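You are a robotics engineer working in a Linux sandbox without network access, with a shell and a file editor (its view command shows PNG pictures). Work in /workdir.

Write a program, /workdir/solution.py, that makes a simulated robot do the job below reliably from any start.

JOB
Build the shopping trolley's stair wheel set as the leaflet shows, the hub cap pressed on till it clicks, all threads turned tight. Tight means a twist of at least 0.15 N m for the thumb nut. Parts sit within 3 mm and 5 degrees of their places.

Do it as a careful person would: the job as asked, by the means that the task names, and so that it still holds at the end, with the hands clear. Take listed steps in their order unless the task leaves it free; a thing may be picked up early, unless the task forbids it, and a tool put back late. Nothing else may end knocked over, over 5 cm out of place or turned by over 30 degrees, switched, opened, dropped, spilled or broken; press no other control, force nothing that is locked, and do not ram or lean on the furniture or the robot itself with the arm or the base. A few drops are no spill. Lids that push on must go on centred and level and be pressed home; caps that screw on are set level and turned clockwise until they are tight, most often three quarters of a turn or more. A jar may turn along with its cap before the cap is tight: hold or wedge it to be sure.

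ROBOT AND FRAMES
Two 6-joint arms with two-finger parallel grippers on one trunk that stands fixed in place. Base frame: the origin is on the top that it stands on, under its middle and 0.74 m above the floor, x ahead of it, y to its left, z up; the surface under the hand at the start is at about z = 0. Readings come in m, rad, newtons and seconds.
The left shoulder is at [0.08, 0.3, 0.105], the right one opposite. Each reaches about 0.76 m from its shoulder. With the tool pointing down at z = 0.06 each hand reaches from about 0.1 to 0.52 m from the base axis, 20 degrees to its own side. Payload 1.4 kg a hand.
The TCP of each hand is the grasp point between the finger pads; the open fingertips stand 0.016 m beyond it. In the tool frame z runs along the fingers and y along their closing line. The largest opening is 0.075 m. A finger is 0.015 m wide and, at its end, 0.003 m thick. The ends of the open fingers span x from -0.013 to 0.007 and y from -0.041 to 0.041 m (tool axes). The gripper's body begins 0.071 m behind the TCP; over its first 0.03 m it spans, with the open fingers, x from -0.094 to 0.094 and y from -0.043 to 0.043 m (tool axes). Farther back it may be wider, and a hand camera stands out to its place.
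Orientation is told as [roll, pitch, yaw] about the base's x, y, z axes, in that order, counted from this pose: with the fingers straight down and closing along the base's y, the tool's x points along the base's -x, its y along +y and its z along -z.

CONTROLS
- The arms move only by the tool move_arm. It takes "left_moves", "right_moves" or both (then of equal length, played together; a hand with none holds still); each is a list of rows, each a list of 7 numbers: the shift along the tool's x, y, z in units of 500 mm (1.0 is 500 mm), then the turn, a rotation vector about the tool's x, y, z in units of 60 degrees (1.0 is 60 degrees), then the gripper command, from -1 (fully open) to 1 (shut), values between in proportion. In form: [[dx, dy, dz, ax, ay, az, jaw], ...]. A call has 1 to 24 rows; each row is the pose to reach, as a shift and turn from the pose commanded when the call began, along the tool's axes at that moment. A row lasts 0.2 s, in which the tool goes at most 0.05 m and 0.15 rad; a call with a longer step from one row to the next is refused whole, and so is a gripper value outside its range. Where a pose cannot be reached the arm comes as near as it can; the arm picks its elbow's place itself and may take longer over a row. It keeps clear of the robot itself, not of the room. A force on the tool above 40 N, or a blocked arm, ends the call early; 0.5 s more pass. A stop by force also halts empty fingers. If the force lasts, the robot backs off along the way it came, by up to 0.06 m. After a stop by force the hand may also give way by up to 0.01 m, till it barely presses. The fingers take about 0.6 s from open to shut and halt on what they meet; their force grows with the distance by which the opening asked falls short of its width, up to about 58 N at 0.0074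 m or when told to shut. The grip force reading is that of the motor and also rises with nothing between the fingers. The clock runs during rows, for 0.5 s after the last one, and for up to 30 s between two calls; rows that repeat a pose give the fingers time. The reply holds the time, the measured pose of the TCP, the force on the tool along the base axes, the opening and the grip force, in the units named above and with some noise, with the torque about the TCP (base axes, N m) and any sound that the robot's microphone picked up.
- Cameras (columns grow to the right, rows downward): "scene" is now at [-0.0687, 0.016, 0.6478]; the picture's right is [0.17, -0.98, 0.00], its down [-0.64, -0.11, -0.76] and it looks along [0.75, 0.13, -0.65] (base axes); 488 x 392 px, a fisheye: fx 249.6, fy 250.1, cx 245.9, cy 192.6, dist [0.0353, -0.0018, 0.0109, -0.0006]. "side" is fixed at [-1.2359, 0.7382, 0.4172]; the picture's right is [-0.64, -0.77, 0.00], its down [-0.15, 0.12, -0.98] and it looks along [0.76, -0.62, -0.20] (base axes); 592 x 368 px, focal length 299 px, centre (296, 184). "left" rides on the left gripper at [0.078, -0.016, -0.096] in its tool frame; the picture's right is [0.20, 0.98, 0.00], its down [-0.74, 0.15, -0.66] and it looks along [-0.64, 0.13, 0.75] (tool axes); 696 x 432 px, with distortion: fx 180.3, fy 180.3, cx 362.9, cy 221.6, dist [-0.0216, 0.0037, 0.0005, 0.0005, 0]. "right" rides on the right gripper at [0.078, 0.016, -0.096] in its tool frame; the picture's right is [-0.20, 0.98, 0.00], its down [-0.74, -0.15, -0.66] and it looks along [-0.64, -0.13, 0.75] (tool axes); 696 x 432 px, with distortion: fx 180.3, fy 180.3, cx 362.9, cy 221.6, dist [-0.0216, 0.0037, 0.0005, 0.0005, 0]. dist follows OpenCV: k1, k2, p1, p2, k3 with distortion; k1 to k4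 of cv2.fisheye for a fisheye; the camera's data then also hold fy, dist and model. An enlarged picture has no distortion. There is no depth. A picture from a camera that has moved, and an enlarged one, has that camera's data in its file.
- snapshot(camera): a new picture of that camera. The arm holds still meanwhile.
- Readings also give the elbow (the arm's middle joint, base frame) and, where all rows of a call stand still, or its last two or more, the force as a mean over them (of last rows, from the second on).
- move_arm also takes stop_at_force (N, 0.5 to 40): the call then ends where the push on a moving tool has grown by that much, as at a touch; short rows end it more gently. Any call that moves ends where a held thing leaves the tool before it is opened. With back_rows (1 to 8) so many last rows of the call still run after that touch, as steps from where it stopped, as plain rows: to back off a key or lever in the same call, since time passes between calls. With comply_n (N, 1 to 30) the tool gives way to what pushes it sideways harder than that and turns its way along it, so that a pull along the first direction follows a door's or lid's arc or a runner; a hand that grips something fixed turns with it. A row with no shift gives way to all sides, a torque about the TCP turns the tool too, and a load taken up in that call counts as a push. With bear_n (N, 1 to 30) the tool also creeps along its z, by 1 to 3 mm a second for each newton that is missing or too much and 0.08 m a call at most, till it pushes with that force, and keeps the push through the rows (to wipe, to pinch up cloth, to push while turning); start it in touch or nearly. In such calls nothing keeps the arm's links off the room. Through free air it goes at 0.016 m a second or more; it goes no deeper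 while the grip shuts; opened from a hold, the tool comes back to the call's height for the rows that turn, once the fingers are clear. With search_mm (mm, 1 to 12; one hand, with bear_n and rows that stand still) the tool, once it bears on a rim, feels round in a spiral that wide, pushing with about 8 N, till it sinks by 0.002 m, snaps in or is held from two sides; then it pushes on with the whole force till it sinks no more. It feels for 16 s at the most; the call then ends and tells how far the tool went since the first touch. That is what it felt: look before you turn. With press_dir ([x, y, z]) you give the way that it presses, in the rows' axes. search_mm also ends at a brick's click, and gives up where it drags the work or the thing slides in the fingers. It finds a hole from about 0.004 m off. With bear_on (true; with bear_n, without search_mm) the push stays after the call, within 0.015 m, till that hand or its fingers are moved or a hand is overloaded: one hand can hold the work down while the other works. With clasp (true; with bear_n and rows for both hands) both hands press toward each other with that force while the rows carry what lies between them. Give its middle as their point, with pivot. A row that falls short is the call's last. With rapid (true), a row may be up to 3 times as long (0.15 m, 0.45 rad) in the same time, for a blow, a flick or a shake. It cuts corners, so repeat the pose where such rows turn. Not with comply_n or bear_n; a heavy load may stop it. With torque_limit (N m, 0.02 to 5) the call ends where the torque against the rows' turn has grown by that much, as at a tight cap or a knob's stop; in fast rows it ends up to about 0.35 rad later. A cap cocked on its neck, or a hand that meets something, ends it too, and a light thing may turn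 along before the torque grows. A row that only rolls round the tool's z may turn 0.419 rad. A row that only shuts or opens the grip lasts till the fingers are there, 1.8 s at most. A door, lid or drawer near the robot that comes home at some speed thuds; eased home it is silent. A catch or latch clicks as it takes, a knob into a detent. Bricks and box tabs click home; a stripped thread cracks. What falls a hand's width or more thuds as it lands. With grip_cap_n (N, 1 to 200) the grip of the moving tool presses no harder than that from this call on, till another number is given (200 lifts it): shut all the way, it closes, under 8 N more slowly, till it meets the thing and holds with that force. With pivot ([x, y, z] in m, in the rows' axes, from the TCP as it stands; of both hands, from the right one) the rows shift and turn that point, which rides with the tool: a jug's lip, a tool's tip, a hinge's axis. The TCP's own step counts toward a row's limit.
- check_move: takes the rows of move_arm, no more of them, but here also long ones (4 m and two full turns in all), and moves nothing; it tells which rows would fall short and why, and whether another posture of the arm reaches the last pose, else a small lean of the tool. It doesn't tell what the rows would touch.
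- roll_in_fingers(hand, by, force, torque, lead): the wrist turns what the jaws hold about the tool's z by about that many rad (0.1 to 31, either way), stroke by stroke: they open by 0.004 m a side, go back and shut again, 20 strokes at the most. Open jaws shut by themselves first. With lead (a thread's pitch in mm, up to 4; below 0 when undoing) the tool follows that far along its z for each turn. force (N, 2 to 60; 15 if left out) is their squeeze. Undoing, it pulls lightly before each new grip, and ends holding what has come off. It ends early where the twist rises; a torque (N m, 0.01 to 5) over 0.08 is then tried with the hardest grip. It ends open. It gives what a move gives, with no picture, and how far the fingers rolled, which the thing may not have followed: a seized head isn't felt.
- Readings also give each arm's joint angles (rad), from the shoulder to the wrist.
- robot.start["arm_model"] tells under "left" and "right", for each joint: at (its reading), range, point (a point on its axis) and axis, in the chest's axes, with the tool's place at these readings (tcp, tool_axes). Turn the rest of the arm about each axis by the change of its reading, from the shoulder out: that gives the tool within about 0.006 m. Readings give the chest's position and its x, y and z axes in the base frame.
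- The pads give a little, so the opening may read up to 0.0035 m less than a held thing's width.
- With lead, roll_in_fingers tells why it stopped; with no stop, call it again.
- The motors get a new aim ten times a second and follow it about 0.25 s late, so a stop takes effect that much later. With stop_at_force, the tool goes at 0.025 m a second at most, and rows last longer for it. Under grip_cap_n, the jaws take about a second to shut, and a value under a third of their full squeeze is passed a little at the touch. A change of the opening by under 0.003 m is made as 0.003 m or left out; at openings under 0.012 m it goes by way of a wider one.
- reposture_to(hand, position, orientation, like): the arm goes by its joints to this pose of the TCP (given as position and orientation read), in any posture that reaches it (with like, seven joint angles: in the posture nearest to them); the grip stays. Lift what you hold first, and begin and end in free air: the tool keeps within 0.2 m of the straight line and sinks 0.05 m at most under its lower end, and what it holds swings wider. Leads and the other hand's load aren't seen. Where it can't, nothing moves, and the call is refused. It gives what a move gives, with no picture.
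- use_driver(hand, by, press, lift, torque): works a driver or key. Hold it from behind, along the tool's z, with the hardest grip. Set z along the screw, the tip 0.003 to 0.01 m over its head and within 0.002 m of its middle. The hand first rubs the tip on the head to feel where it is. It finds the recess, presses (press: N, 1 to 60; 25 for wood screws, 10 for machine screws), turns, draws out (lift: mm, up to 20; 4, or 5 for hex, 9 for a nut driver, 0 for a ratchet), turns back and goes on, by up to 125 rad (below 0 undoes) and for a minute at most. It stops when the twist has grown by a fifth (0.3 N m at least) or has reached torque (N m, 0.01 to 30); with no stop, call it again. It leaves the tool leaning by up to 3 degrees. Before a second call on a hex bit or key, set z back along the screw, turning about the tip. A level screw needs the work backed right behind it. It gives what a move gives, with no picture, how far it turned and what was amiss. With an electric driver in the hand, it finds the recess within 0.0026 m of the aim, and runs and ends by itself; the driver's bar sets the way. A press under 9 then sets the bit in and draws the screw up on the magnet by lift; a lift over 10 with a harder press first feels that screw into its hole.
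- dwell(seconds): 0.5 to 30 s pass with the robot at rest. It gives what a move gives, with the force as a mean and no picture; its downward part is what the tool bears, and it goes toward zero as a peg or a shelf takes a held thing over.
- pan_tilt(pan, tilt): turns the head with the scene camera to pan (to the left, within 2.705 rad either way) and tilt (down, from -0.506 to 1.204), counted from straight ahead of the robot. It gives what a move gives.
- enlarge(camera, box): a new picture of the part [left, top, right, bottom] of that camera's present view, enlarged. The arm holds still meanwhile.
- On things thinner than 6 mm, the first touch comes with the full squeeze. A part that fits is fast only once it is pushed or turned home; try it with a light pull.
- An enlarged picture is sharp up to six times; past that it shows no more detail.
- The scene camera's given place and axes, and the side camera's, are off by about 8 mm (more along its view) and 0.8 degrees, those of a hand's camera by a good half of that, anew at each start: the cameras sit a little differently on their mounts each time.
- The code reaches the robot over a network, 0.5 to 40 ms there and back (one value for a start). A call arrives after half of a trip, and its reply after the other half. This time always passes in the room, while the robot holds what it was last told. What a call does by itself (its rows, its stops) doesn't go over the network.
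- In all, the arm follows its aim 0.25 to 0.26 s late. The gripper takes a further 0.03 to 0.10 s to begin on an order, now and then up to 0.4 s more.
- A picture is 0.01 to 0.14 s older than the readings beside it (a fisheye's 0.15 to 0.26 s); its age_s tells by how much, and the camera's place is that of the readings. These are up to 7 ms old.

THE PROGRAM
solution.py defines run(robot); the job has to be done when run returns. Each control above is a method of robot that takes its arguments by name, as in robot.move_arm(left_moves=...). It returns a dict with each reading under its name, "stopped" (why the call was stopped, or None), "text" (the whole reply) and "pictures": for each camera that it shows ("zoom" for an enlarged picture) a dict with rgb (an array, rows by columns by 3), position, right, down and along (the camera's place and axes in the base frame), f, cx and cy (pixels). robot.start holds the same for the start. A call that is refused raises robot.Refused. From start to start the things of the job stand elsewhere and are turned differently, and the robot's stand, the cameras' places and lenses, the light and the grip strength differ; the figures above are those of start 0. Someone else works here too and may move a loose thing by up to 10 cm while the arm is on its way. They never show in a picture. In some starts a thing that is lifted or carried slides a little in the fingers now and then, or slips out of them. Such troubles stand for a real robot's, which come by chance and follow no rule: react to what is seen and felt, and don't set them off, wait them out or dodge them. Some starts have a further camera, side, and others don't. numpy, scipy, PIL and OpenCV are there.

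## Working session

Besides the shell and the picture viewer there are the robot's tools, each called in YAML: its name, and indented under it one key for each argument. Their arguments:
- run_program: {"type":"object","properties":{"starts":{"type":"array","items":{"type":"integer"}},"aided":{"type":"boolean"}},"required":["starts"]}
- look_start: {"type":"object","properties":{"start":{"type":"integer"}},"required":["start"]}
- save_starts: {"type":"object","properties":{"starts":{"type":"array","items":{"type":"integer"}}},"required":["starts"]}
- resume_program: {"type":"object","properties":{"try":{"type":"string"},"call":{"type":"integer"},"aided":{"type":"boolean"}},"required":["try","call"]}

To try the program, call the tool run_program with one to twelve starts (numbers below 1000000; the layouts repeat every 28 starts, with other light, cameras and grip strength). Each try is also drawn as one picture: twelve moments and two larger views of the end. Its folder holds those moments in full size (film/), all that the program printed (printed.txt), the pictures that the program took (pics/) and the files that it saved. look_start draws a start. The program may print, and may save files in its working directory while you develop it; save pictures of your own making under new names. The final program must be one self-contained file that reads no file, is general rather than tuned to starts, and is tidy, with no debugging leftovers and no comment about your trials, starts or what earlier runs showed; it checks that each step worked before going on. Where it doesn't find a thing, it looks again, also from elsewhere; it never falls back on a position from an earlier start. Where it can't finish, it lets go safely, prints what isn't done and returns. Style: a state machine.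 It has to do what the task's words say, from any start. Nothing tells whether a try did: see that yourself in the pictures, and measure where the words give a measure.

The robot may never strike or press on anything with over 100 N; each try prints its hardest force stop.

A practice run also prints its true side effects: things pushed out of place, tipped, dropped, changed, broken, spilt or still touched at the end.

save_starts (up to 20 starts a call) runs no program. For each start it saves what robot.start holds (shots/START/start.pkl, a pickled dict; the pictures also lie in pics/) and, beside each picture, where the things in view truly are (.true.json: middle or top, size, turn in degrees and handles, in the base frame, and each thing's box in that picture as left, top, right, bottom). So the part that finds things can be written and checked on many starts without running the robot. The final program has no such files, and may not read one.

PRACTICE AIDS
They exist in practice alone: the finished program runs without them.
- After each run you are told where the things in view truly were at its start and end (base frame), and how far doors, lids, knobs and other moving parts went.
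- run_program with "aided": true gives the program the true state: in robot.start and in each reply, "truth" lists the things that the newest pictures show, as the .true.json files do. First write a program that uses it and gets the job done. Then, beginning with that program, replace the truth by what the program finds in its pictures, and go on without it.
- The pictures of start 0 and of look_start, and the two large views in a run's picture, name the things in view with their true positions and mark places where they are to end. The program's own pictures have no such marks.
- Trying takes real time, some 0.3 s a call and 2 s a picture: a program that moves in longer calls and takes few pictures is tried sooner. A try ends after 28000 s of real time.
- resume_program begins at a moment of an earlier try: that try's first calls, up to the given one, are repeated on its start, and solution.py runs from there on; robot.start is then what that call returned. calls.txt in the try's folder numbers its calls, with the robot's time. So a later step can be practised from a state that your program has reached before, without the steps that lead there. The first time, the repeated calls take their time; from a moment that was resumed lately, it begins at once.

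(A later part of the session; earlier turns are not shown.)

```bash
cd /workdir && cat src/20_shapes* src/30_vision* src/35_search*
```

```text
# ---------------------------------------------------------------------------------------------
# Shapes. Each tells its edges as seen from an eye, and which points lie inside it.
# A body is a list of (shape, frame).
# ---------------------------------------------------------------------------------------------

def ring(radius, height, count=None):
    """Points and tangents of a level circle."""
    count = count or int(np.clip(3 * radius, 16, 64))
    angle = (np.arange(count) + 0.3) * 2 * np.pi / count
    cos, sin, zero = np.cos(angle), np.sin(angle), 0 * angle
    return np.c_[radius * cos, radius * sin, zero + height], np.c_[-sin, cos, zero]


def line(start, end, count, margin=0.08):
    """Points and tangents of a straight edge."""
    start, way = np.array(start, float), np.subtract(end, start)
    share = np.linspace(margin, 1 - margin, count)[:, None]
    return start + share * way, np.tile(way / norm(way), (count, 1))


def joined(pieces):
    return tuple(np.concatenate(column) for column in zip(*pieces))


class Lathe:
    """A round shape: its profile and its sharp rings as (radius, height), its wall as
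    (radius, from, to)."""

    def __init__(self, profile, bore=0.0, rings=(), wall=None):
        self.radii, self.heights = np.array(profile, float).T
        self.bore, self.rings, self.wall = bore, rings, wall
        self.radius, self.height = self.radii.max(), self.heights[-1]

    def edges(self, eye):
        pieces = [ring(*one) for one in self.rings]
        if self.wall and norm(eye[:2]) > 3 * self.wall[0]:
            radius, low, high = self.wall
            for side in (-1, 1):
                angle = heading(eye) + side * np.arccos(radius / norm(eye[:2]))
                x, y = radius * np.cos(angle), radius * np.sin(angle)
                pieces.append(line((x, y, low), (x, y, high), int(4 + (high - low) / 4)))
        return joined(pieces)

    def holds(self, points, margin):
        radius, height = np.hypot(points[..., 0], points[..., 1]), points[..., 2]
        return ((height > self.heights[0] - margin) & (height < self.height + margin)
                & (radius < np.interp(height, self.heights, self.radii) + margin)
                & (radius > (self.bore - margin if self.bore else -1)))


class Star:
    """The three-armed plate."""
    arm, tip, waist, height = 60.0, 13.85, 26.05, 7.0
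    radius = arm + tip

    def __init__(self, hole=None):
        self.hole = hole
        corner = self.waist * np.array([np.cos(THIRD / 2), np.sin(THIRD / 2), 0])
        to_corner = corner - (self.arm, 0, 0)
        self.slant = heading(to_corner) - np.arccos(self.tip / norm(to_corner))
        angle = np.linspace(0.05, 1, 10) * self.slant
        outward = np.c_[np.cos(angle), np.sin(angle), 0 * angle]
        arc = (self.arm, 0, 0) + self.tip * outward
        half = joined([(arc, np.cross((0, 0, 1), outward)), line(arc[-1], corner, 20, 0.05)])
        whole = joined([half, (half[0] * (1, -1, 1), half[1] * (-1, 1, 1))])
        self.outline = joined([[carry(frame(spin=(0, 0, k * THIRD)), column) for column in whole]
                               for k in range(3)])

    def edges(self, eye):
        points, tangents = self.outline
        faces_eye = (np.cross(tangents, (0, 0, 1)) * (eye - points)).sum(1) > 0
        pieces = [(points + np.outer(np.where(faces_eye, 1.0, 6.0), (0, 0, 1)), tangents)]
        if self.hole:
            points, tangents = ring(self.hole, self.height - 0.3)
            pieces += [(carry(axle, points), tangents) for axle in AXLES]
        return joined(pieces)

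    def holds(self, points, margin):
        radius = np.hypot(points[..., 0], points[..., 1])
        angle = np.abs(wrapped(np.arctan2(points[..., 1], points[..., 0]), THIRD))
        x, y = radius * np.cos(angle) - self.arm, radius * np.sin(angle)
        from_axle = np.hypot(x, y)
        out = np.where(np.arctan2(y, x) < self.slant, from_axle,
                       x * np.cos(self.slant) + y * np.sin(self.slant))
        inside = (out < self.tip + margin) & (np.abs(points[..., 2] - 3.5) < 2.9 + margin)
        return inside & (from_axle > self.hole - margin) if self.hole else inside


class Fingers:
    """The two fingers at one opening, in the tool's frame."""
    tip = 15.0
    front = 7.0
    back_z, back_x = (-60, -26.6, -12.6, 3.4, 14.3), (-62, -41.2, -29.6, -16.0, -3.6)
    outer_z, outer_y = (-60, -39.6, -12.2, 15.0), (27.5, 19.0, 7.66, 2.83)
    radius, height = 100.0, 0.0

    def __init__(self, opening):
        self.half = opening / 2

    def pad(self, z):
        return self.half - 0.19 + 0.042 * (self.tip - z)

    def edges(self, eye):
        pieces = []
        for side in (-1, 1):
            outer = [(self.front, side * (self.half + y), z)
                     for y, z in zip(self.outer_y[1:], self.outer_z[1:])]
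            back = [(x, side * self.pad(z), z) for x, z in zip(self.back_x[1:], self.back_z[1:])]
            pieces += [line(a, b, 14) for a, b in zip(outer, outer[1:])]
            pieces += [line(a, b, 8, 0.12) for a, b in zip(back, back[1:])]
            pieces.append(line((self.front, side * (self.half + 0.8), self.tip),
                               (self.front, side * (self.half + 2.1), self.tip), 4))
        return joined(pieces)

    def holds(self, points, margin):
        x, y, z = points[..., 0], np.abs(points[..., 1]), points[..., 2]
        fingers = ((z < self.tip + margin) & (x < self.front + margin)
                   & (x > np.interp(z, self.back_z, self.back_x) - margin)
                   & (y > self.pad(z) - margin)
                   & (y < self.half + np.interp(z, self.outer_z, self.outer_y) + margin))
        return fingers | ((z < -52) & (x < 12) & (x > -75) & (y < 65))

    def hull(self):
        """Points on the fingers and on the underside of the gripper's body."""
        fingers = [(x, side * (self.half + y), z)
                   for z in (15, 8, 0, -10, -20, -32, -45, -60) for side in (-1, 1)
                   for x in np.linspace(np.interp(z, self.back_z, self.back_x), self.front, 5)
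                   for y in (0, np.interp(z, self.outer_z, self.outer_y))]
        return np.array(fingers + list(product(np.linspace(-94, 94, 18), np.linspace(-43, 43, 9),
                                               [-71])))


HOME = np.eye(4)
AXLES = [frame((Star.arm * np.cos(k * THIRD), Star.arm * np.sin(k * THIRD), 0)) for k in range(3)]

PIN = Lathe([(4, 7), (4, 62), (2.9, 64)], rings=[(2.9, 64), (4.05, 55.7)], wall=(3.95, 9, 62))
SPIGOT = Lathe([(7.9, 7), (7.9, 18.6)], 4.6, [(7.9, 18.2), (4.6, 18.5)])
BOSS = Lathe([(13, 7), (13, 18.4)], 4.5, [(13.05, 17.9), (4.55, 18.1)])
SPACER = Lathe([(12, 0), (12, 42)], 8.5, [(12, 0.3), (12, 41.4), (8.5, 41)], (12, 1, 41))
BUSH = Lathe([(6.75, 0), (6.75, 42)], 4.4, [(6.75, 0.3), (6.55, 41.7), (4.4, 40.9)], (6.75, 1, 41))
WHEEL = Lathe([(13, 0), (13, 10.6), (34, 10.7), (38, 17), (38, 23), (34, 28.9), (13, 29), (13, 40)],
              7.5, [(30.7, 29.3), (26.8, 29.3), (13, 39.6), (7.5, 39.2)], (13, 31, 39))
NUT = Lathe([(10.9, 0), (10.9, 3), (13, 4), (13, 14.5), (11, 17)], rings=[(10.9, 0.5), (11, 17)])
CAP = Lathe([(17, 0), (17, 13.1), (14.2, 16.5)], rings=[(17, 0.2), (17, 13.1), (14.2, 16.5)],
            wall=(17, 1, 12))
PEG = Lathe([(27, 0), (27, 11.5), (7, 11.6), (7, 24)])     # with its share of the peg board


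def placed(body, pose):
    return [(shape, pose @ place) for shape, place in body]


def inside(body, points, margin):
    """Which of the points lie in the body, grown by the margin."""
    result = np.zeros(points.shape[:-1], bool)
    for shape, place in body:
        local = carry(inv(place), points)
        near = (local ** 2).sum(-1) < (np.hypot(shape.radius, shape.height) + 2 * abs(margin)) ** 2
        result[near] |= shape.holds(local[near], margin)
    return result


def in_sight(points, eye, body, hiders):
    """Which points of a body are hidden neither by itself nor by the hiders."""
    distance = norm(eye - points, axis=1, keepdims=True)
    steps = np.minimum(np.r_[np.arange(1, 12, 1.0), np.arange(12, 200, 2.5)], distance)
    rays = points[:, None] + ((eye - points) / distance)[:, None] * steps[..., None]
    return ~(inside(body, rays, -0.4) | inside(hiders, rays, 0.8)).any(1)


def visible_edges(body, eye, hiders=()):
    """Points and tangents of those edges of a body that the eye sees."""
    pieces = []
    for shape, place in body:
        points, tangents = shape.edges(carry(inv(place), eye))
        pieces.append((carry(place, points), tangents @ place[:3, :3].T))
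    points, tangents = joined(pieces)
    seen = in_sight(points, eye, body, hiders)
    return points[seen], tangents[seen]


# ---------------------------------------------------------------------------------------------
# Pictures, and fitting a body's edges to them
# ---------------------------------------------------------------------------------------------

def camera_frame(data):
    """The frame that a picture's data give for its camera."""
    axes = np.array([data["right"], data["down"], data["along"]], float).T
    return frame(1000 * np.array(data["position"]), Rotation.from_matrix(axes).as_rotvec())


class Picture:
    """An enlarged picture, with the best known frame of its camera."""

    def __init__(self, data, camera):
        self.rgb = cv2.GaussianBlur(np.asarray(data["rgb"], np.float32), (0, 0), 0.6)
        self.focal, self.centre = data["f"], np.array([data["cx"], data["cy"]]) - 0.5
        self.size = np.array(self.rgb.shape[1::-1])
        self.camera = camera

    @property
    def eye(self):
        return self.camera[:3, 3]

    def project(self, points):
        local = carry(inv(self.camera), points)
        return local[..., :2] / np.maximum(local[..., 2:], 1e-3) * self.focal + self.centre

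    def shows(self, pixels, border=4):
        return ((pixels > border) & (pixels < self.size - 1 - border)).all(-1)

    def scale(self, point):
        """Pixels per mm at a point."""
        return self.focal / max(carry(inv(self.camera), point)[2], 30.0)

    def normals(self, points, tangents):
        along = self.project(points + 0.05 * tangents) - self.project(points)
        return along[:, ::-1] * (1, -1) / (norm(along, axis=1, keepdims=True) + 1e-9)

    def edge_field(self, blur):
        """Per pixel a complex number: its size tells how clear an edge is there, its angle is
        twice that of the edge's normal."""
        shade = np.log(cv2.GaussianBlur(self.rgb, (0, 0), max(0.5, blur / 3)) + 25)
        slope = (cv2.Sobel(shade, -1, 1, 0) + 1j * cv2.Sobel(shade, -1, 0, 1)) / 8
        field = (slope ** 2).sum(2) / ((np.abs(slope) ** 2).sum(2) + (0.03 / max(1, blur / 2)) ** 2)
        return sum(unit * cv2.GaussianBlur(np.ascontiguousarray(part), (0, 0), blur / 2)
                   for unit, part in ((1, field.real), (1j, field.imag)))

    def nearest_edges(self, pixels, normals, reach):
        """How far along each normal the likeliest edge lies, and a weight for its clearness."""
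        steps = np.arange(-reach - 3, reach + 3.01, 0.5)
        across = pixels[:, None] + normals[:, None] * steps[:, None]
        profile = 0
        for aside in (-2, -1, 0, 1, 2):
            spots = (across + aside * (normals[:, ::-1] * (1, -1))[:, None]).astype(np.float32)
            profile = profile + cv2.remap(self.rgb, spots[..., 0], spots[..., 1], cv2.INTER_LINEAR,
                                          borderMode=cv2.BORDER_REPLICATE) / 5
        slope = 2 * norm(gaussian_filter1d(profile, 1.5, axis=1, order=1), axis=2)
        clear = slope / (profile.mean(2) + 25)
        peak = (slope >= maximum_filter(slope, (1, 3))) & (np.abs(steps) <= reach)
        score = peak * np.minimum(clear, 0.2) * np.exp(-0.5 * (steps / (0.6 * reach)) ** 2)
        rows, best = np.arange(len(pixels)), np.clip(score.argmax(1), 1, len(steps) - 2)
        before, at, after = (slope[rows, best + k] for k in (-1, 0, 1))
        shift = 0.25 * (before - after) / np.minimum(before - 2 * at + after, -1e-6)
        weight = np.clip((clear[rows, best] - 0.012) / 0.03, 0, 1) * (score[rows, best] > 0)
        return steps[best] + np.clip(shift, -0.5, 0.5), weight


Fit = namedtuple("Fit", "pose match count doubt")
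Fit.__doc__ = """A body's pose, the share and the number of its edge points that were found in
the pictures, and the covariance of the pose about the pivot."""


def six_of(xy, z, tilt, yaw):
    """Six numbers for a fit, from mm and degrees."""
    return np.array([xy, xy, z, tilt * DEG, tilt * DEG, yaw * DEG])


def coarse_offsets(picture, edges, pivot, reach, keep):
    """The offsets about the pivot, within reach, that best lay the edges on the picture's."""
    points, tangents = edges
    thin = max(1, len(points) // 150)
    points, tangents = points[::thin], tangents[::thin]
    local = carry(inv(pivot), points)
    scale = picture.scale(points.mean(0))
    travel = np.asarray(reach) * np.r_[1, 1, 1, [norm(local, axis=1).mean()] * 3]
    moving = travel > 0
    step = max(0.6, 1.5 / scale, (np.prod(2 * travel[moving]) / 9000) ** (1 / moving.sum()))
    counts = 2 * np.ceil(travel / step).astype(int) + 1
    grid = np.stack(np.meshgrid(*[np.linspace(-r, r, n) for r, n in zip(reach, counts)],
                                indexing="ij"), -1).reshape(-1, 6)
    moves = pivot @ offset(grid)
    pixels = picture.project(local @ moves[:, :3, :3].transpose(0, 2, 1) + moves[:, None, :3, 3])
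    shown = picture.shows(pixels)
    column, row = np.rint(pixels * shown[..., None]).astype(int).transpose(2, 0, 1)
    wanted = (picture.normals(points, tangents) @ (1, -1j)) ** 2
    score = ((picture.edge_field(step * scale)[row, column] * wanted).real * shown).mean(1)
    peaks = np.flatnonzero(score >= maximum_filter(score.reshape(counts), 5).ravel())
    return grid[peaks[np.argsort(-score[peaks])[:keep]]]


def refine(pictures, edges, pivot, start, spread, reaches=(1.8, 1.2, 0.8, 0.5, 0.4)):
    """Gauss-Newton on the distances of model edges from picture edges. The offset about the pivot
    is drawn toward zero with these standard deviations."""
    step, prior = np.array(start, float), np.diag(1 / np.square(spread))
    for reach_mm in reaches:
        moved = pivot @ offset(step) @ inv(pivot)
        rows = []
        for picture, (points, tangents) in zip(pictures, edges):
            points, tangents = carry(moved, points), tangents @ moved[:3, :3].T
            shown = picture.shows(picture.project(points))
            if not shown.any():
                continue
            points, tangents = points[shown], tangents[shown]
            pixels, normals = picture.project(points), picture.normals(points, tangents)
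            scale = picture.scale(points.mean(0))
            reach = max(2.0, reach_mm * scale, 2.2 * reach_mm)
            gap, weight = picture.nearest_edges(pixels, normals, reach)
            push = np.stack([((picture.project(points + 0.01 * axis) - pixels) * normals).sum(1)
                             for axis in pivot[:3, :3].T], 1) / 0.01
            lever = carry(inv(pivot), points) - step[:3]
            each = np.ones(len(gap))
            rows.append((np.c_[push, np.cross(lever, push)], gap, weight,
                         each * max(0.5, reach / 3.5), each * np.hypot(1, 0.25 * scale),
                         each * max(1.0, 0.2 * scale)))
        if not rows:
            return step, 0.0, 0, inv(prior)
        slope, gap, weight, soft, noise, near = joined(rows)
        change = np.zeros(6)
        for _ in range(6):
            trust = weight / (1 + ((gap - slope @ change) / soft) ** 2) / noise ** 2
            firmness = slope.T @ (slope * trust[:, None]) + prior
            change = np.linalg.solve(firmness, slope.T @ (trust * gap) - prior @ step)
        step += change
    found = (np.abs(gap - slope @ change) < near) & (weight > 0.3)
    return step, found.mean(), found.sum(), inv(firmness)


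def fit(pictures, body, guess, spread, reach=None, pivot=None, hiders=()):
    """Fits a body to pictures. Spread (how sure the guess is) and reach (how far to search) are
    six numbers each: shifts and turns about the pivot, which is the guess unless given."""
    pivot = guess if pivot is None else pivot

    def pose_at(step):
        return pivot @ offset(step) @ inv(pivot) @ guess

    def edges_at(step):
        back = guess @ inv(pose_at(step))
        points, tangents = visible_edges(placed(body, pose_at(step)), pictures[0].eye, hiders)
        return carry(back, points), tangents @ back[:3, :3].T

    starts = [np.zeros(6)]
    edges = edges_at(starts[0])
    if len(edges[0]) < 10:
        return Fit(guess, 0.0, 0, np.diag(np.square(spread)))
    if reach is not None:
        starts += list(coarse_offsets(pictures[0], edges, pivot, reach, 3))
    trials = [refine(pictures, [edges] * len(pictures), pivot, start, spread) for start in starts]
    trials.append(refine(pictures, [edges] * len(pictures), pivot, starts[0], spread,
                         (4, 3, 2, 1.2, 0.8, 0.5, 0.4)))
    step = max(trials, key=lambda trial: trial[2])[0]
    step, match, count, doubt = refine(pictures, [edges_at(step)] * len(pictures), pivot, step,
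                                       spread)
    return Fit(pose_at(step), match, count, doubt)


def recognise(picture, thing, slack):
    """Fits a thing to the picture of a camera whose own place is unsure by slack mm. Gives None
    if the thing is not found."""
    for nearer in (0, 0.6 * slack, -0.6 * slack):
        pose, pivot = frame(-nearer * picture.camera[:3, 2]) @ thing.pose, picture.camera.copy()
        for _ in range(2):
            pivot[:3, 3] = extent(placed(thing.body, pose)).mean(0)
            rough = fit([picture], thing.body, pose, six_of(slack, slack / 2, 4, 5),
                        six_of(slack, slack / 4, 0, 5), pivot, picture.fingers)
            found = fit([picture], thing.body, rough.pose, six_of(5, 5, 3, 3), hiders=picture.fingers)
            if found.match > 0.62:
                return found
            pose = found.pose
    return None


# ---------------------------------------------------------------------------------------------
# Finding parts anywhere on the table: by colour and size first, then by their edges
# ---------------------------------------------------------------------------------------------

CELL = 3.0


def cells(xs, ys):
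    return np.stack(np.meshgrid(xs, ys, [0.0], indexing="ij"), -1)[:, :, 0]


TABLE = cells(np.arange(0, 640, CELL), np.arange(-750, 750, CELL))


def plan_view(picture, height):
    """The picture's shades laid on a level plane over the table, and which cells it shows."""
    pixels = picture.project(TABLE + (0, 0, height)).astype(np.float32)
    shade = np.log(cv2.GaussianBlur(picture.rgb, (0, 0), 1.0) + 6)
    return cv2.remap(shade, pixels, None, cv2.INTER_LINEAR), picture.shows(pixels)


def likeness(shade, colour):
    """How much shades, counted from the table's, are like a colour: from 0 to 1."""
    red, green, blue = np.moveaxis(shade, -1, 0)
    tint = np.stack([(red + green + blue) / 3, red - green, blue - green], -1)
    return np.exp(-0.5 * np.square((tint - colour[0]) / colour[1]).sum(-1))


def stencils(kind, yaw):
    """Two filters that take the mean: over the part, and over a band around it."""
    count = int(kind.radius / CELL) + 7
    span = np.arange(-count, count + 1) * CELL
    points = carry(frame((0, 0, 3.5), (0, 0, -yaw)), cells(span, span))
    within, near, far = (norm(points[..., :2], axis=2) < kind.radius + more if kind.round
                         else kind.body[0][0].holds(points, more) for more in (-1, 7, 16))
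    return within / within.sum(), (far & ~near) / (far & ~near).sum()


def hunches(picture, kind, table):
    """Poses at which the picture shows a patch of this kind's colour and size with bare table
    round it, each with a mark from 0 to 1."""
    shade, shown = plan_view(picture, kind.stand + 0.6 * kind.body[0][0].height)
    alike, bare = (likeness(shade - table, colour) * shown for colour in (kind.colour, BARE))
    yaws = [0.0] if kind.round else np.arange(10) * THIRD / 10
    answers = np.array([cv2.filter2D(alike, -1, np.subtract(*stencils(kind, yaw))) for yaw in yaws])
    ground = cv2.filter2D(bare, -1, stencils(kind, 0)[1]) if not kind.stand else 1.0
    marks = answers.max(0) * np.minimum(4 * ground, 1)
    peaks = map(tuple, np.argwhere((marks >= maximum_filter(marks, 9)) & (marks > 0.15)))
    return [(frame(TABLE[cell] + (0, 0, kind.stand), (0, 0, yaws[answers[(..., *cell)].argmax()])),
             marks[cell]) for cell in sorted(peaks, key=lambda cell: -marks[cell])[:12]]


def along_sight(pose, eye, height):
    """The upright pose at this height that lies on the same line of sight."""
    ray = pose[:3, 3] - eye
    return level(frame(ray * (height - pose[2, 3]) / ray[2]) @ pose, height)


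def detect(pictures, kinds):
    """The things of these kinds that pictures of one camera seem to show: the large kinds first,
    and of each the likeliest first."""
    views = [plan_view(picture, 0) for picture in pictures]
    table = np.median(np.concatenate([shade[shown & (np.abs(TABLE[..., 0] - 270) < 200)]
                                      for shade, shown in views]), axis=0)
    leads = []
    for picture, kind in product(pictures, kinds):
        turn = 0 if kind.round else 9
        for pose, mark in hunches(picture, kind, table):
            if picture.shows(picture.project(carry(pose, (0, 0, kind.height / 2))), 20):
                found = fit([picture], kind.body, pose, six_of(15, 12, 1, turn + 0.01),
                            six_of(12, 0, 0, turn))
                if found.match > 0.5 and found.match + mark > 1.05:
                    leads.append((-kind.radius, -found.match - mark,
                                  Thing(kind, along_sight(found.pose, picture.eye, kind.stand))))
    return [lead[2] for lead in sorted(leads, key=lambda lead: lead[:2])]
```

```bash
cd /workdir && cat tools/devtail.py tools/build.py tools/lg.sh tools/lf.sh tools/ld.py tools/sub.py
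```

```text
# ======================= DEV TAIL =======================
import pickle, io, base64, zlib, time, builtins, traceback, sys
np.set_printoptions(precision=2, suppress=True, linewidth=220)
_LOG = open("dev.txt", "w")
class _D: n = 0; t = 0.0; truth = {}; ck = {}; pics = 0; job = None; save = True; last = None
def log(*a): builtins.print(f"[{_D.n} {_D.t:.0f}s]", *a, file=_LOG, flush=True)
def print(*a): log("PRINT", *a); builtins.print(*a)
def six(p): return offset_of(p) * [1, 1, 1, 1 / DEG, 1 / DEG, 1 / DEG]
class _Spent(BaseException): pass
DEV_BUDGET = 1600; DEV_MINUTES = 60; _T0 = time.time(); _D.used = 0
class _Proxy:
    def __init__(s, robot): s.r = robot; s.start = robot.start; s.Refused = robot.Refused
    def __getattr__(s, name):
        def call(**k):
            _D.used += 1
            if _D.used > DEV_BUDGET or time.time() - _T0 > 60 * DEV_MINUTES: raise _Spent("dev budget spent")
            _D.n += 1
            try: r = getattr(s.r, name)(**k)
            except s.Refused as e: log("REFUSED", name, e); raise
            _D.t = r.get("t", _D.t); _D.last = r
            if r.get("pictures") and "truth" in r: _D.truth = r["truth"]
            if name == "check_move":
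                if "every row" not in r["text"]: log("  check:", r["text"][:200].replace("\n", " | "))
            elif "left_position" in r:
                h = k.get("hand") or ("right" if "right_moves" in k else "left")
                o = {a: b for a, b in k.items() if not a.endswith("_moves")}
                rows = k.get(h + "_moves")
                extra = [l for l in r["text"].split("\n") if l and "joints allow" not in l and not l.startswith(("t:", "left_", "right_", "chest", "head", "truth"))]
                log("   ", name, len(rows) if rows else "", o or "", np.array(r[h + "_position"]) * 1000, "F", r[h + "_wrist_force"], "M", r[h + "_ft_torque"], "w", round(r[h + "_gripper_width"] * 1000, 1), r[h + "_grip_force"], r["stopped"] or "", " | ".join(extra)[:400])
            return r
        return call
def _overlay(p, body, pose, hiders):
    im = np.ascontiguousarray(np.clip(p.rgb[..., ::-1], 0, 255).astype(np.uint8))
    P, Tn = visible_edges(placed(body, pose), p.eye, hiders); ok = p.shows(p.project(P)); P, Tn = P[ok], Tn[ok]
    if len(P):
        uv = p.project(P); sc = p.scale(P.mean(0)); g, w = p.nearest_edges(uv, p.normals(P, Tn), max(2, 0.4 * sc))
        for a, gg, ww in zip(uv, g, w): cv2.circle(im, tuple(np.round(a * 16).astype(int)), 18, (0, 255, 0) if ww > 0.3 and abs(gg) < max(1, 0.2 * sc) else (255, 0, 255), -1, cv2.LINE_AA, 4)
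    return im
_fit = fit
_FITS = []
def fit(pictures, body, guess, spread, reach=None, pivot=None, hiders=()):
    r = _fit(pictures, body, guess, spread, reach, pivot, hiders)
    pv = guess if pivot is None else pivot
    who = sys._getframe(1).f_code.co_name + "<" + sys._getframe(2).f_code.co_name
    if _D.save and hasattr(pictures[0], "read"):
        _D.pics += 1
        log("  fit", _D.pics, who, "match %.2f n %d" % (r.match, r.count), "step", six(inv(pv) @ r.pose @ inv(guess) @ pv), "sd", np.sqrt(np.diag(r.doubt)) * [1, 1, 1, 57, 57, 57])
        cv2.imwrite(f"fit{_D.pics:03d}_c{_D.n}.jpg", _overlay(pictures[0], body, r.pose, hiders), [cv2.IMWRITE_JPEG_QUALITY, 80])
        _FITS.append(dict(k=_D.pics, call=_D.n, who=who, camera=pictures[0].camera, body=body, guess=guess, spread=spread, reach=reach, pivot=pivot, hiders=hiders, pose=r.pose, tool=getattr(pictures[0], "tool", None)))
    return r
class _Pk(pickle.Pickler):
    def persistent_id(s, o):
        if isinstance(o, _Proxy): return "@robot"
        return s.names.get(id(o))
def _dumps(o):
    b = io.BytesIO(); p = _Pk(b); G = globals()
    p.names = {id(v): k for k, v in G.items() if not k.startswith("_") and (isinstance(v, (Kind, Lathe)) or isinstance(v, type) and v.__module__ == Kind.__module__)}
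    p.dump(o); return zlib.compress(b.getvalue())
def _loads(b, robot):
    u = pickle.Unpickler(io.BytesIO(zlib.decompress(b)))
    class U(pickle.Unpickler):
        def persistent_load(s, k): return robot if k == "@robot" else globals()[k]
    return U(io.BytesIO(zlib.decompress(b))).load()
_step = Job.step
def _dev_step(self, state):
    keep = self.rig.readings
    self.rig.readings = {k: v for k, v in keep.items() if k not in ("pictures", "truth")}
    if state.__name__ not in ("verify", "align", "enter"): _D.ck[_D.n] = _dumps((self, state.__name__, _D.n))
    self.rig.readings = keep
    if state.__name__ == globals().get("STOP_AT"): raise _Spent("stop")
    log("STATE", state.__name__, self.part.kind.name if getattr(self, "part", None) else "")
    return _step(self, state)
Job.step = _dev_step
_NAMES = {"axle plate": AXLE_PLATE, "spacer tube": SPACER_TUBE, "brass bush": BRASS_BUSH, "trolley wheel": TROLLEY_WHEEL, "outer plate": OUTER_PLATE, "thumb nut": THUMB_NUT, "hub cap": HUB_CAP}
def truth_things(truth):
    out = []
    for t in truth:
        k = _NAMES.get(t["name"])
        if k:
            c = 1000 * np.array(t["centre"]); yaw = (t["yaw"] + 90) * DEG
            if not k.round: c[:2] -= 15 * np.array([np.cos(yaw), np.sin(yaw)])
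            out.append(Thing(k, frame((c[0], c[1], 1000 * t["foot_top_z"][0]), (0, 0, yaw))))
    return out
def truth_of(job, thing):
    pose = job.axle.pose @ thing.pose if job.axle and thing in job.axle.carried else thing.pose
    same = [t for t in truth_things(_D.truth) if t.kind is thing.kind]
    if not same: return "T?"
    t = min(same, key=lambda t: apart(t.pose, pose)); d = pose[:3, 3] - t.pose[:3, 3]
    return "T(%.0f,%.0f,%.1f|z%.0f y%.0f)" % (*d, t.pose[2, 3], heading(t.pose[:, 0]) / DEG)
def show_truth(*names):
    for t in _D.truth:
        if t["name"] in names: log("  TRUTH", t["name"], t["centre"], "yaw", t["yaw"], "tilt", t["tilt"], t["foot_top_z"])
def run(robot):
    P = _Proxy(robot); _D.truth = robot.start.get("truth", [])
    try:
        if RESUME:
            job, name, _D.n = _loads(base64.b64decode(RESUME), P); job.rig.readings = robot.start if "left_position" in robot.start else job.rig.readings
            _D.job = job; job.run(getattr(job, globals().get("RESUME_STATE", name)))
        else:
            _D.job = job = Job(P); job.run(job.survey)
    except (Exception, _Spent):
        log(traceback.format_exc()); builtins.print(traceback.format_exc()[-900:])
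    finally:
        pickle.dump(_D.ck, open("ckpt.pkl", "wb")); open("fits.bin", "wb").write(_dumps(_FITS))
        log("cpu", time.process_time(), "real", time.time() - _T0, "calls", _D.used)
"""build.py final | dev [extra.py ...] [--resume RUN CALL]"""
import sys,glob,base64,pickle,zlib,os
os.chdir('/workdir')
src=''.join(open(f).read() for f in sorted(glob.glob('src/*.py')))
open('core.py','w').write(''.join(l for l in src.splitlines(True) if not l.lstrip().startswith('log(')))
a=sys.argv[1:]
if a and a[0]=='final': open('solution.py','w').write(''.join(l for l in src.splitlines(True) if not l.lstrip().startswith('log(')).rstrip()+'\n')
elif a:
    out=src+open('tools/devtail.py').read(); state='None'
    if '--resume' in a:
        i=a.index('--resume'); ck=pickle.load(open(a[i+1]+'/ckpt.pkl','rb')); state=repr(base64.b64encode(ck[int(a[i+2])]).decode()); a=a[:i]
    out+=f'\nRESUME={state}\n'
    for f in a[1:]: out+='\n'+open(f).read()
    open('solution.py','w').write(out)
    compile(out,'solution.py','exec')
#!/bin/bash
# lg.sh RUN FROMCALL TOCALL [grep-v pattern]
awk -v a=$2 -v b=$3 '{n=substr($1,2)+0} /^\[/ && n>=a && n<=b' runs/$1/dev.txt | sed -E 's/ sd \[.*//; s/  +/ /g; s/\[ /[/g; s/ \]/]/g; s/move_arm/mv/' | grep -Ev "${4:-^$}" | cut -c1-${W:-170}
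#!/bin/bash
# lf.sh RUN FROM TO : compact log, last foot line merged
W=260 tools/lg.sh $1 $2 $3 "${4:-fit }" | awk '/\] foot/{f=$0; sub(/^\[[^]]*\] foot /,"",f); next} {sub(/^\[/,""); sub(/ [0-9]+s\]/,""); sub(/ stops so far.*/,""); if(f&&/ mv /) printf "%s || ", f; f=""; print}' | cut -c1-${W2:-200}
"""load(run) -> namespace of that run's program; job(run, call) -> Job at a checkpoint; fits(run)"""
import os,sys,pickle,glob,json,re,numpy as np,cv2
sys.path.insert(0,'/workdir/tools'); sys.path.insert(0,'/workdir')
import core
from tiles import truth
import io,zlib
class _U(pickle.Unpickler):
    def persistent_load(s,k): return None if k=="@robot" else getattr(core,k)
    def find_class(s,m,n): return getattr(core,n) if hasattr(core,n) and not m.startswith(('numpy','scipy')) else super().find_class(m,n)
def loads(b): return _U(io.BytesIO(zlib.decompress(b))).load()
def ckpts(run): return pickle.load(open(f'/workdir/runs/{run}/ckpt.pkl','rb'))
def job(run,state=None,call=None,nth=0):
    ck=ckpts(run)
    if call is not None: return loads(ck[call])[0]
    for c in sorted(ck):
        j,name,_=loads(ck[c])
        if name==state:
            if nth==0: return j
            nth-=1
def fits(run): return loads(open(f'/workdir/runs/{run}/fits.bin','rb').read())
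def picture(run,rec):
    calls=[int(l.split()[0]) for l in open(f'/workdir/runs/{run}/calls.txt') if 'enlarge' in l]
    files=sorted(glob.glob(f"/workdir/runs/{run}/pics/*_zoom.png"),key=lambda f:int(os.path.basename(f).split('_')[0]))
    f=files[len(files)-len(calls)+calls.index(rec['call'])]
    d=json.load(open(f[:-3]+'json')); d['rgb']=cv2.imread(f)[...,::-1]
    return core.Picture(d,rec['camera'])
np.set_printoptions(precision=1,suppress=True,linewidth=200)
def sub(f,a,b,n=1):
    f='/workdir/'+f if not f.startswith('/') else f
    s=open(f).read(); assert s.count(a)>=1,('missing',f,a); assert n==0 or s.count(a)==n,('count',s.count(a),a); open(f,'w').write(s.replace(a,b))
def cut(f,a,b,new):
    "replace from a up to (not including) b"
    f='/workdir/'+f; s=open(f).read(); i=s.index(a); j=s.index(b,i+1); open(f,'w').write(s[:i]+new+s[j:])
```

```bash
cd /workdir && ls runs | tail -10 && grep -E "STATE|PRINT" runs/025_start58/dev.txt | awk '{print $1,$3,$4,$5,$6}' | tr -d '[' | paste -sd' ' | sed 's/STATE //g' | cut -c1-3500; W2=190 tools/lf.sh 025_start58 680 760
```

```text
024_start79
024_start81
025_start57
025_start58
025_start62
025_start66
025_start73
025_start77
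025_start79
025_start81
0 survey   19 calibrate   48 choose   48 verify   51 choose   51 verify   54 choose   54 verify   57 choose   57 verify   60 choose   60 verify   60 choose   60 verify   60 choose   60 verify   63 choose   63 verify   66 choose   66 verify   69 choose   69 verify   69 choose   69 verify   69 choose   69 verify   69 choose   69 verify   69 choose   69 verify   69 choose   69 verify   69 choose   69 verify   69 choose   69 verify   69 choose   69 verify   69 choose   69 verify   72 choose   72 verify   75 choose   75 verify   78 choose   78 verify   81 choose   81 arrange   83 choose   83 approach spacer tube 90 grasp spacer tube 98 bring spacer tube 102 align spacer tube 127 enter spacer tube 142 align spacer tube 161 enter spacer tube 172 align spacer tube 179 enter spacer tube 192 align spacer tube 201 enter spacer tube 213 PRINT In 'enter': the 213 recover spacer tube 216 bring spacer tube 220 align spacer tube 253 align spacer tube 266 enter spacer tube 281 align spacer tube 290 enter spacer tube 304 align spacer tube 311 enter spacer tube 325 PRINT In 'enter': the 325 recover spacer tube 328 bring spacer tube 332 align spacer tube 361 enter spacer tube 375 align spacer tube 388 enter spacer tube 399 align spacer tube 414 enter spacer tube 428 align spacer tube 435 enter spacer tube 449 PRINT In 'enter': the 449 recover spacer tube 452 bring spacer tube 456 align spacer tube 471 enter spacer tube 486 align spacer tube 497 enter spacer tube 512 align spacer tube 531 enter spacer tube 545 align spacer tube 554 enter spacer tube 569 PRINT In 'enter': the 569 recover spacer tube 572 bring spacer tube 576 align spacer tube 589 enter spacer tube 591 push_home spacer tube 605 release spacer tube 607 inspect spacer tube 608 choose spacer tube 608 approach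 brass bush 616 grasp brass bush 624 bring brass bush 628 align brass bush 633 enter brass bush 636 push_home brass bush 652 release brass bush 654 inspect brass bush 655 choose brass bush 655 approach brass bush 663 grasp brass bush 671 bring brass bush 675 align brass bush 680 enter brass bush 683 push_home brass bush 695 release brass bush 697 inspect brass bush 698 choose brass bush 698 approach brass bush 707 grasp brass bush 716 bring brass bush 720 align brass bush 745 enter brass bush 757 align brass bush 764 enter brass bush 775 align brass bush 782 enter brass bush 794 align brass bush 801 enter brass bush 813 PRINT In 'enter': the 813 recover brass bush 816 bring brass bush 820 align brass bush 849 enter brass bush 862 align brass bush 875 enter brass bush 889 align brass bush 898 enter brass bush 911 align brass bush 920 enter brass bush 933 PRINT In 'enter': the 933 recover brass bush 936 bring brass bush 940 align brass bush 945 enter brass bush 958 align brass bush 967 enter brass bush 980 align brass bush 987 enter brass bush 1001 align brass bush 1014 enter brass bush 1028 PRINT In 'enter': the 1028 recover brass bush 1031 bring brass bush 1035 align brass bush 1040 enter brass bush 1055 align brass bush 1058 enter brass bush 1073 align brass bush 1092 enter brass bush 1106 align brass bush 1113 enter brass bush 1116 push_home brass bush 1148 release brass bush 1150 inspect brass bush 1152 choose brass bush 1152 approach wheel  1161 grasp wheel  1167 bring wheel  1171 align wheel  1180 enter wheel  1183 push_home wheel  1195 release wheel  1197 inspect wheel  1198 choose wheel  1198 approach wheel  1205 grasp wheel  1212 bring wheel  1216 align wheel  1225 enter wheel  1228 
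680 SLID 0.08111674749812181 [-0.16 0.29 0.5 -0.28 -0.14 0.01]
680 held [8.1 -0.05 42.59 -98.15 -139.22 10.32] bias 0.6
680 STATE enter brass bush
[-0.18 0.59 66.27 -0.16 -0.04 -0.06] push 0.4 || 681 mv 2 [268.5 130.5 108.4] F [-0.1, -0.4, 1.2] M [0.03, -0.02, 0.0] w 12.7 27.3 
[0.02 0.12 64.34 -0.22 -0.07 -0.06] push 1.2 || 682 mv 2 [268.4 130.7 106.3] F [0.1, 1.0, 0.6] M [-0.01, 0.02, -0.03] w 12.7 27.6 
[0.01 0.43 62.18 -0.22 -0.06 -0.06] push 0.6 || 683 mv 2 [268.5 130.7 103.5] F [-0.6, 0.7, -0.7] M [0.0, 0.0, 0.0] w 12.7 27.8 
683 STATE push_home brass bush
[0.14 0.37 59.43 -0.22 -0.06 0.05] push -0.7 || 684 mv 3 [267.9 129.6 96.3] F [2.9, -2.2, 1.1] M [0.01, 0.07, -0.04] w 12.7 28.0 
[-0.95 -0.04 52.17 -0.04 0. -0.07] push 1.1 || 685 mv 3 [269. 130.5 87.9] F [-0.9, -0.7, 0.8] M [0.06, 0.05, 0.04] w 12.7 27.8 
[0.66 0.36 43.76 -0.05 -0.01 0.06] push 0.8 || 686 mv 3 [268.3 129.3 79.2] F [0.3, 0.2, 2.0] M [0.03, 0.04, -0.04] w 12.7 28.0 
[-0.53 -0.33 35.06 -0.15 -0.03 -0.07] push 2.0 || 687 mv 3 [269.4 130.3 71.4] F [-3.3, 1.9, -1.2] M [-0.01, -0.03, 0.07] w 12.7 27.4 
[1.14 0.42 27.17 0.24 -0.14 0.15] push -1.2 || 688 mv 3 [268.4 129.6 63.3] F [-0.6, 0.8, 1.1] M [0.02, 0.01, 0.02] w 12.7 27.3 
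[0.02 0.35 19.09 0.14 -0.18 -0.02] push 1.1 || 689 mv 3 [268.4 129.7 55.9] F [-0.2, -0.7, 0.3] M [0.01, 0.01, 0.02] w 12.7 27.8 
[0.18 0.55 11.64 0.04 -0.21 -0.01] push 0.3 || 690 mv 2 [268.6 129.5 52.4] F [-0.6, -0.9, 3.0] M [0.0, -0.07, 0.02] w 12.7 28.1 
[0.11 0.23 8.24 0.05 0.09 -0.02] push 3.0 || 691 mv 2 [268.6 129.4 52.3] F [0.7, -1.2, 6.4] M [0.05, 0.03, -0.03] w 12.7 27.9 
[0.06 0.21 8.08 0.06 0.09 -0.01] push 6.4 || 692 mv 2 [268.2 129.3 52.1] F [1.0, -1.1, 9.2] M [0.05, 0.08, 0.01] w 12.7 27.7 
[-0.22 0.07 7.97 -0.31 -0.08 -0.06] push 9.2 || 693 mv 2 [268.5 129.1 51.9] F [0.6, -0.9, 11.6] M [0.02, 0.05, 0.0] w 12.7 27.7 
[-0.1 -0.38 7.81 -0.45 -0.01 0.02] push 11.6 || 694 mv 4 [268.5 129.7 52.3] F [0.4, -0.2, -0.6] M [0.0, 0.01, 0.0] w 12.7 28.1 
695 mv 2 [268.4 130.4 52.1] F [0.1, -1.9, 0.1] M [0.03, 0.0, 0.0] w 12.7 27.5 
695 STATE release brass bush
[0.42 0.77 8.03 -0.46 -0.01 0.01] push 0.1 || 696 mv 1 [268.4 130.5 52.1] F [0.1, -1.0, 0.1] M [-0.01, -0.02, 0.03] w 25.7 0.0 
697 mv 5 [268.2 132.6 81.3] F [-0.5, 0.2, -0.2] M [-0.03, 0.0, -0.02] w 25.7 0.0 
697 STATE inspect brass bush
698 SITS brass bush [-0.35 0.21 -0.2 -0.02 0.29 0.] T(13,-5,-0.0|z7 y-24)
698 STATE choose brass bush
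698 STATE approach brass bush
700 mv 19 [242.1 -167.8 87.1] F [-1.8, 3.7, -4.0] M [0.01, 0.04, -0.01] w 31.7 0.0 
701 mv 4 [242.6 -177.7 107.] F [-0.5, 1.6, -0.3] M [-0.03, 0.01, -0.04] w 31.7 0.0 
702 mv 4 [243.2 -173.9 99.9] F [2.6, -9.9, 2.9] M [0.05, 0.02, 0.01] w 31.7 0.0 
703 mv 2 [240.3 -173.7 96.1] F [-1.9, 6.2, -2.7] M [-0.05, 0.0, -0.08] w 31.7 0.1 
705 mv 2 [238.5 -172.2 80.8] F [0.3, -4.5, 0.5] M [0.03, 0.02, -0.01] w 31.7 0.1 
706 mv 2 [237.2 -174.1 82.7] F [-0.4, -0.9, 0.4] M [-0.03, 0.06, -0.02] w 31.7 0.0 
707 part T(13,-5,1.9|z12 y-58) grip 0.008560023758453994 24.0
707 STATE grasp brass bush
708 mv 5 [237.9 -170.9 62.6] F [-3.4, 9.2, -2.6] M [-0.08, -0.04, 0.03] w 31.7 0.1 
709 mv 2 [237.3 -173.7 66.4] F [1.6, -4.5, 0.8] M [-0.01, 0.05, 0.0] w 31.7 0.1 
710 mv 2 [236.5 -173.2 62.] F [0.8, -0.9, 0.6] M [0.05, -0.01, 0.0] w 31.7 0.1 
711 mv 2 [236.5 -173.2 62.] F [0.4, 0.5, -0.5] M [0.05, 0.04, -0.01] w 31.7 0.1 
712 mv 2 [236.5 -173.2 62.1] F [0.1, 1.7, 0.0] M [-0.04, 0.02, -0.01] w 31.7 0.0 
713 mv 1 {'grip_cap_n': 30} [236.8 -173. 63.6] F [-1.6, 1.9, 0.4] M [-0.01, -0.04, 0.01] w 12.7 28.1 
714 SLID 0.17768975172013768 [-0.07 -0.21 -1.26 0.29 0.04 0.03]
714 held [15.59 -0.2 40.93 -90.52 -131.75 19.07] bias -1.0
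715 mv 9 [236.5 -171.6 100.1] F [-0.6, 5.3, -1.5] M [-0.07, 0.01, -0.06] w 12.7 28.1 
716 held [15.65 -0.11 40.93 -90.54 -131.72 19.22] bias -1.0
716 STATE bring brass bush
718 mv 12 [294.7 29. 115.2] F [0.6, -0.8, 0.2] M [0.03, 0.05, 0.04] w 12.7 27.8 
719 held [15.68 -0.17 40.92 -90.5 -131.69 19.22] bias -1.0
720 STATE align brass bush
[0.44 1.1 70.8 0.71 0.4 -0.03] push 0.2 || 721 mv 2 [294. 29.6 112.8] F [0.9, -1.2, 0.4] M [0.04, 0.01, -0.03] w 12.7 28.3 
[0.66 1.86 68.33 0.16 0.04 -0.15] push 0.4 || 723 mv 2 [294.3 28. 111.] F [0.6, -1.0, -0.1] M [0.05, 0.0, -0.03] w 12.7 28.0 
[1.51 0.05 66.76 -0.28 -0.21 0.06] push -0.1 || 725 mv 2 [293.8 28.1 111.1] F [-1.4, 0.8, -0.6] M [-0.02, 0.01, -0.03] w 12.7 28.3 
[1.16 0.4 66.74 -0.06 -0.13 0.06] push -0.6 || 727 mv 2 [293.2 27.7 111.2] F [1.0, 0.4, -0.1] M [0.01, 0.0, -0.03] w 12.7 28.2 
[0.57 0.46 66.63 -0.05 -0.12 0.] push -0.1 || 729 mv 2 [292.9 27.5 111.1] F [0.9, -0.5, -0.2] M [0.06, 0.0, -0.01] w 12.7 28.2 
[-0.71 0.18 66.87 -0.17 0.23 -0.11] push -0.2 || 731 mv 2 [292.8 26.5 110.4] F [2.6, -2.7, 0.9] M [0.07, 0.11, -0.07] w 12.7 27.8 
[-1.02 0.32 65.7 -0.13 0.13 -0.17] push 0.9 || 733 mv 2 [293.9 27.6 110.1] F [0.1, 2.0, -0.7] M [0.01, 0.02, 0.0] w 12.7 27.9 
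[1.01 0.08 65.59 0.07 -0.07 0.3] push -0.7 || 735 mv 2 [293.5 27.4 110.6] F [-0.6, 1.5, -1.4] M [-0.03, 0.0, -0.01] w 12.7 27.9 
[0.89 0.07 66.22 0.11 -0.07 0.01] push -1.4 || 737 mv 2 [293.5 27.4 110.6] F [-1.1, 1.4, -1.9] M [-0.02, 0.0, 0.02] w 12.7 27.9 
[0.9 0.12 66.13 0.11 -0.07 0.] push -1.9 || 739 mv 2 [292.9 26.4 110.3] F [-1.8, 1.4, -1.9] M [-0.02, -0.03, 0.0] w 12.7 28.4 
[-0.36 -0.66 65.72 0.03 0.02 -0.05] push -1.9 || 741 mv 2 [293. 26.4 110.3] F [-0.8, 0.5, -0.4] M [0.02, 0.0, -0.02] w 12.7 28.1 
[-0.35 -0.7 65.62 0.01 0.07 -0.07] push -0.4 || 743 mv 2 [293.5 27.4 110.8] F [-0.7, 0.5, -1.5] M [-0.04, -0.07, 0.02] w 12.7 28.1 
745 held [15.67 -0.18 40.93 -90.49 -131.69 19.19] bias -1.0
745 STATE enter brass bush
[-0.1 -0.14 66.23 -0. 0.08 0.11] push -1.5 || 746 mv 2 [293. 26.8 109.8] F [0.7, -2.4, 1.9] M [0.07, 0.06, -0.03] w 12.7 28.0 
[-0.77 -0.7 65.24 -0.2 -0.04 -0.06] push 1.9 || 747 mv 2 [293.5 27.2 109.7] F [1.3, -1.0, 2.6] M [0.04, 0.08, -0.02] w 12.7 28.4 
[-0.08 -0.5 65.15 -0.31 -0.08 0.01] push 2.6 || 748 mv 2 [293.5 27.5 109.5] F [-1.7, 3.5, 0.6] M [0.0, -0.02, 0.02] w 12.7 27.8 
[0.04 -0.39 65.05 -0.49 -0.08 0.1] push 0.6 || 749 mv 2 [293. 27. 109.5] F [-0.2, -0.2, 3.2] M [0.01, 0.06, -0.02] w 12.7 28.8 
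[-0.53 -0.66 65.01 -0.44 -0.23 -0.07] push 3.2 || 750 mv 2 [293.3 26.9 109.5] F [-0.9, 2.1, 4.6] M [-0.03, 0.08, 0.05] w 12.7 28.0 
[-0.32 -0.88 65. -0.44 -0.23 -0.08] push 4.6 || 751 mv 2 [293.6 26.9 109.4] F [-0.2, 0.0, 5.9] M [0.07, 0.1, 0.02] w 12.7 27.9 
[-0.05 -0.98 64.89 -0.44 -0.23 -0.08] push 5.9 || 752 mv 2 [293.8 27.3 109.3] F [-0.5, 0.8, 7.5] M [0.03, 0.13, 0.0] w 12.7 28.4 
[0.29 -0.63 64.76 -0.45 -0.18 0.14] push 7.5 || 753 mv 4 [293.4 27.9 109.7] F [-1.3, 0.5, -1.0] M [-0.04, -0.04, -0.01] w 12.7 27.6 
754 mv 2 [293.4 28. 109.7] F [-0.4, -0.3, -0.8] M [-0.01, -0.02, 0.03] w 12.7 28.6 
755 mv 2 [293. 28.4 112.5] F [-0.7, 1.4, -0.8] M [-0.02, 0.02, -0.01] w 12.7 28.0 
756 SLID -0.9582183134429911 [-0.03 0.09 -0.14 0.45 0.22 -0.02]
756 held [16.17 -0.28 40.16 -90.56 -131.75 19.22] bias -1.0
757 AGAIN the brass bush does not go on
757 STATE align brass bush
[-1.02 1.72 68.61 0.03 -0.09 0.06] push -0.8 || 758 mv 2 [293.6 27.9 112.] F [-0.5, 1.1, -1.1] M [0.01, -0.02, 0.04] w 12.7 27.8 
[-0.89 1.16 67.99 0.03 -0.09 0.06] push -1.1 || 760 mv 2 [294.2 27.6 110.6] F [-1.6, 1.3, -0.5] M [0.02, 0.02, 0.0] w 12.7 27.9 
```

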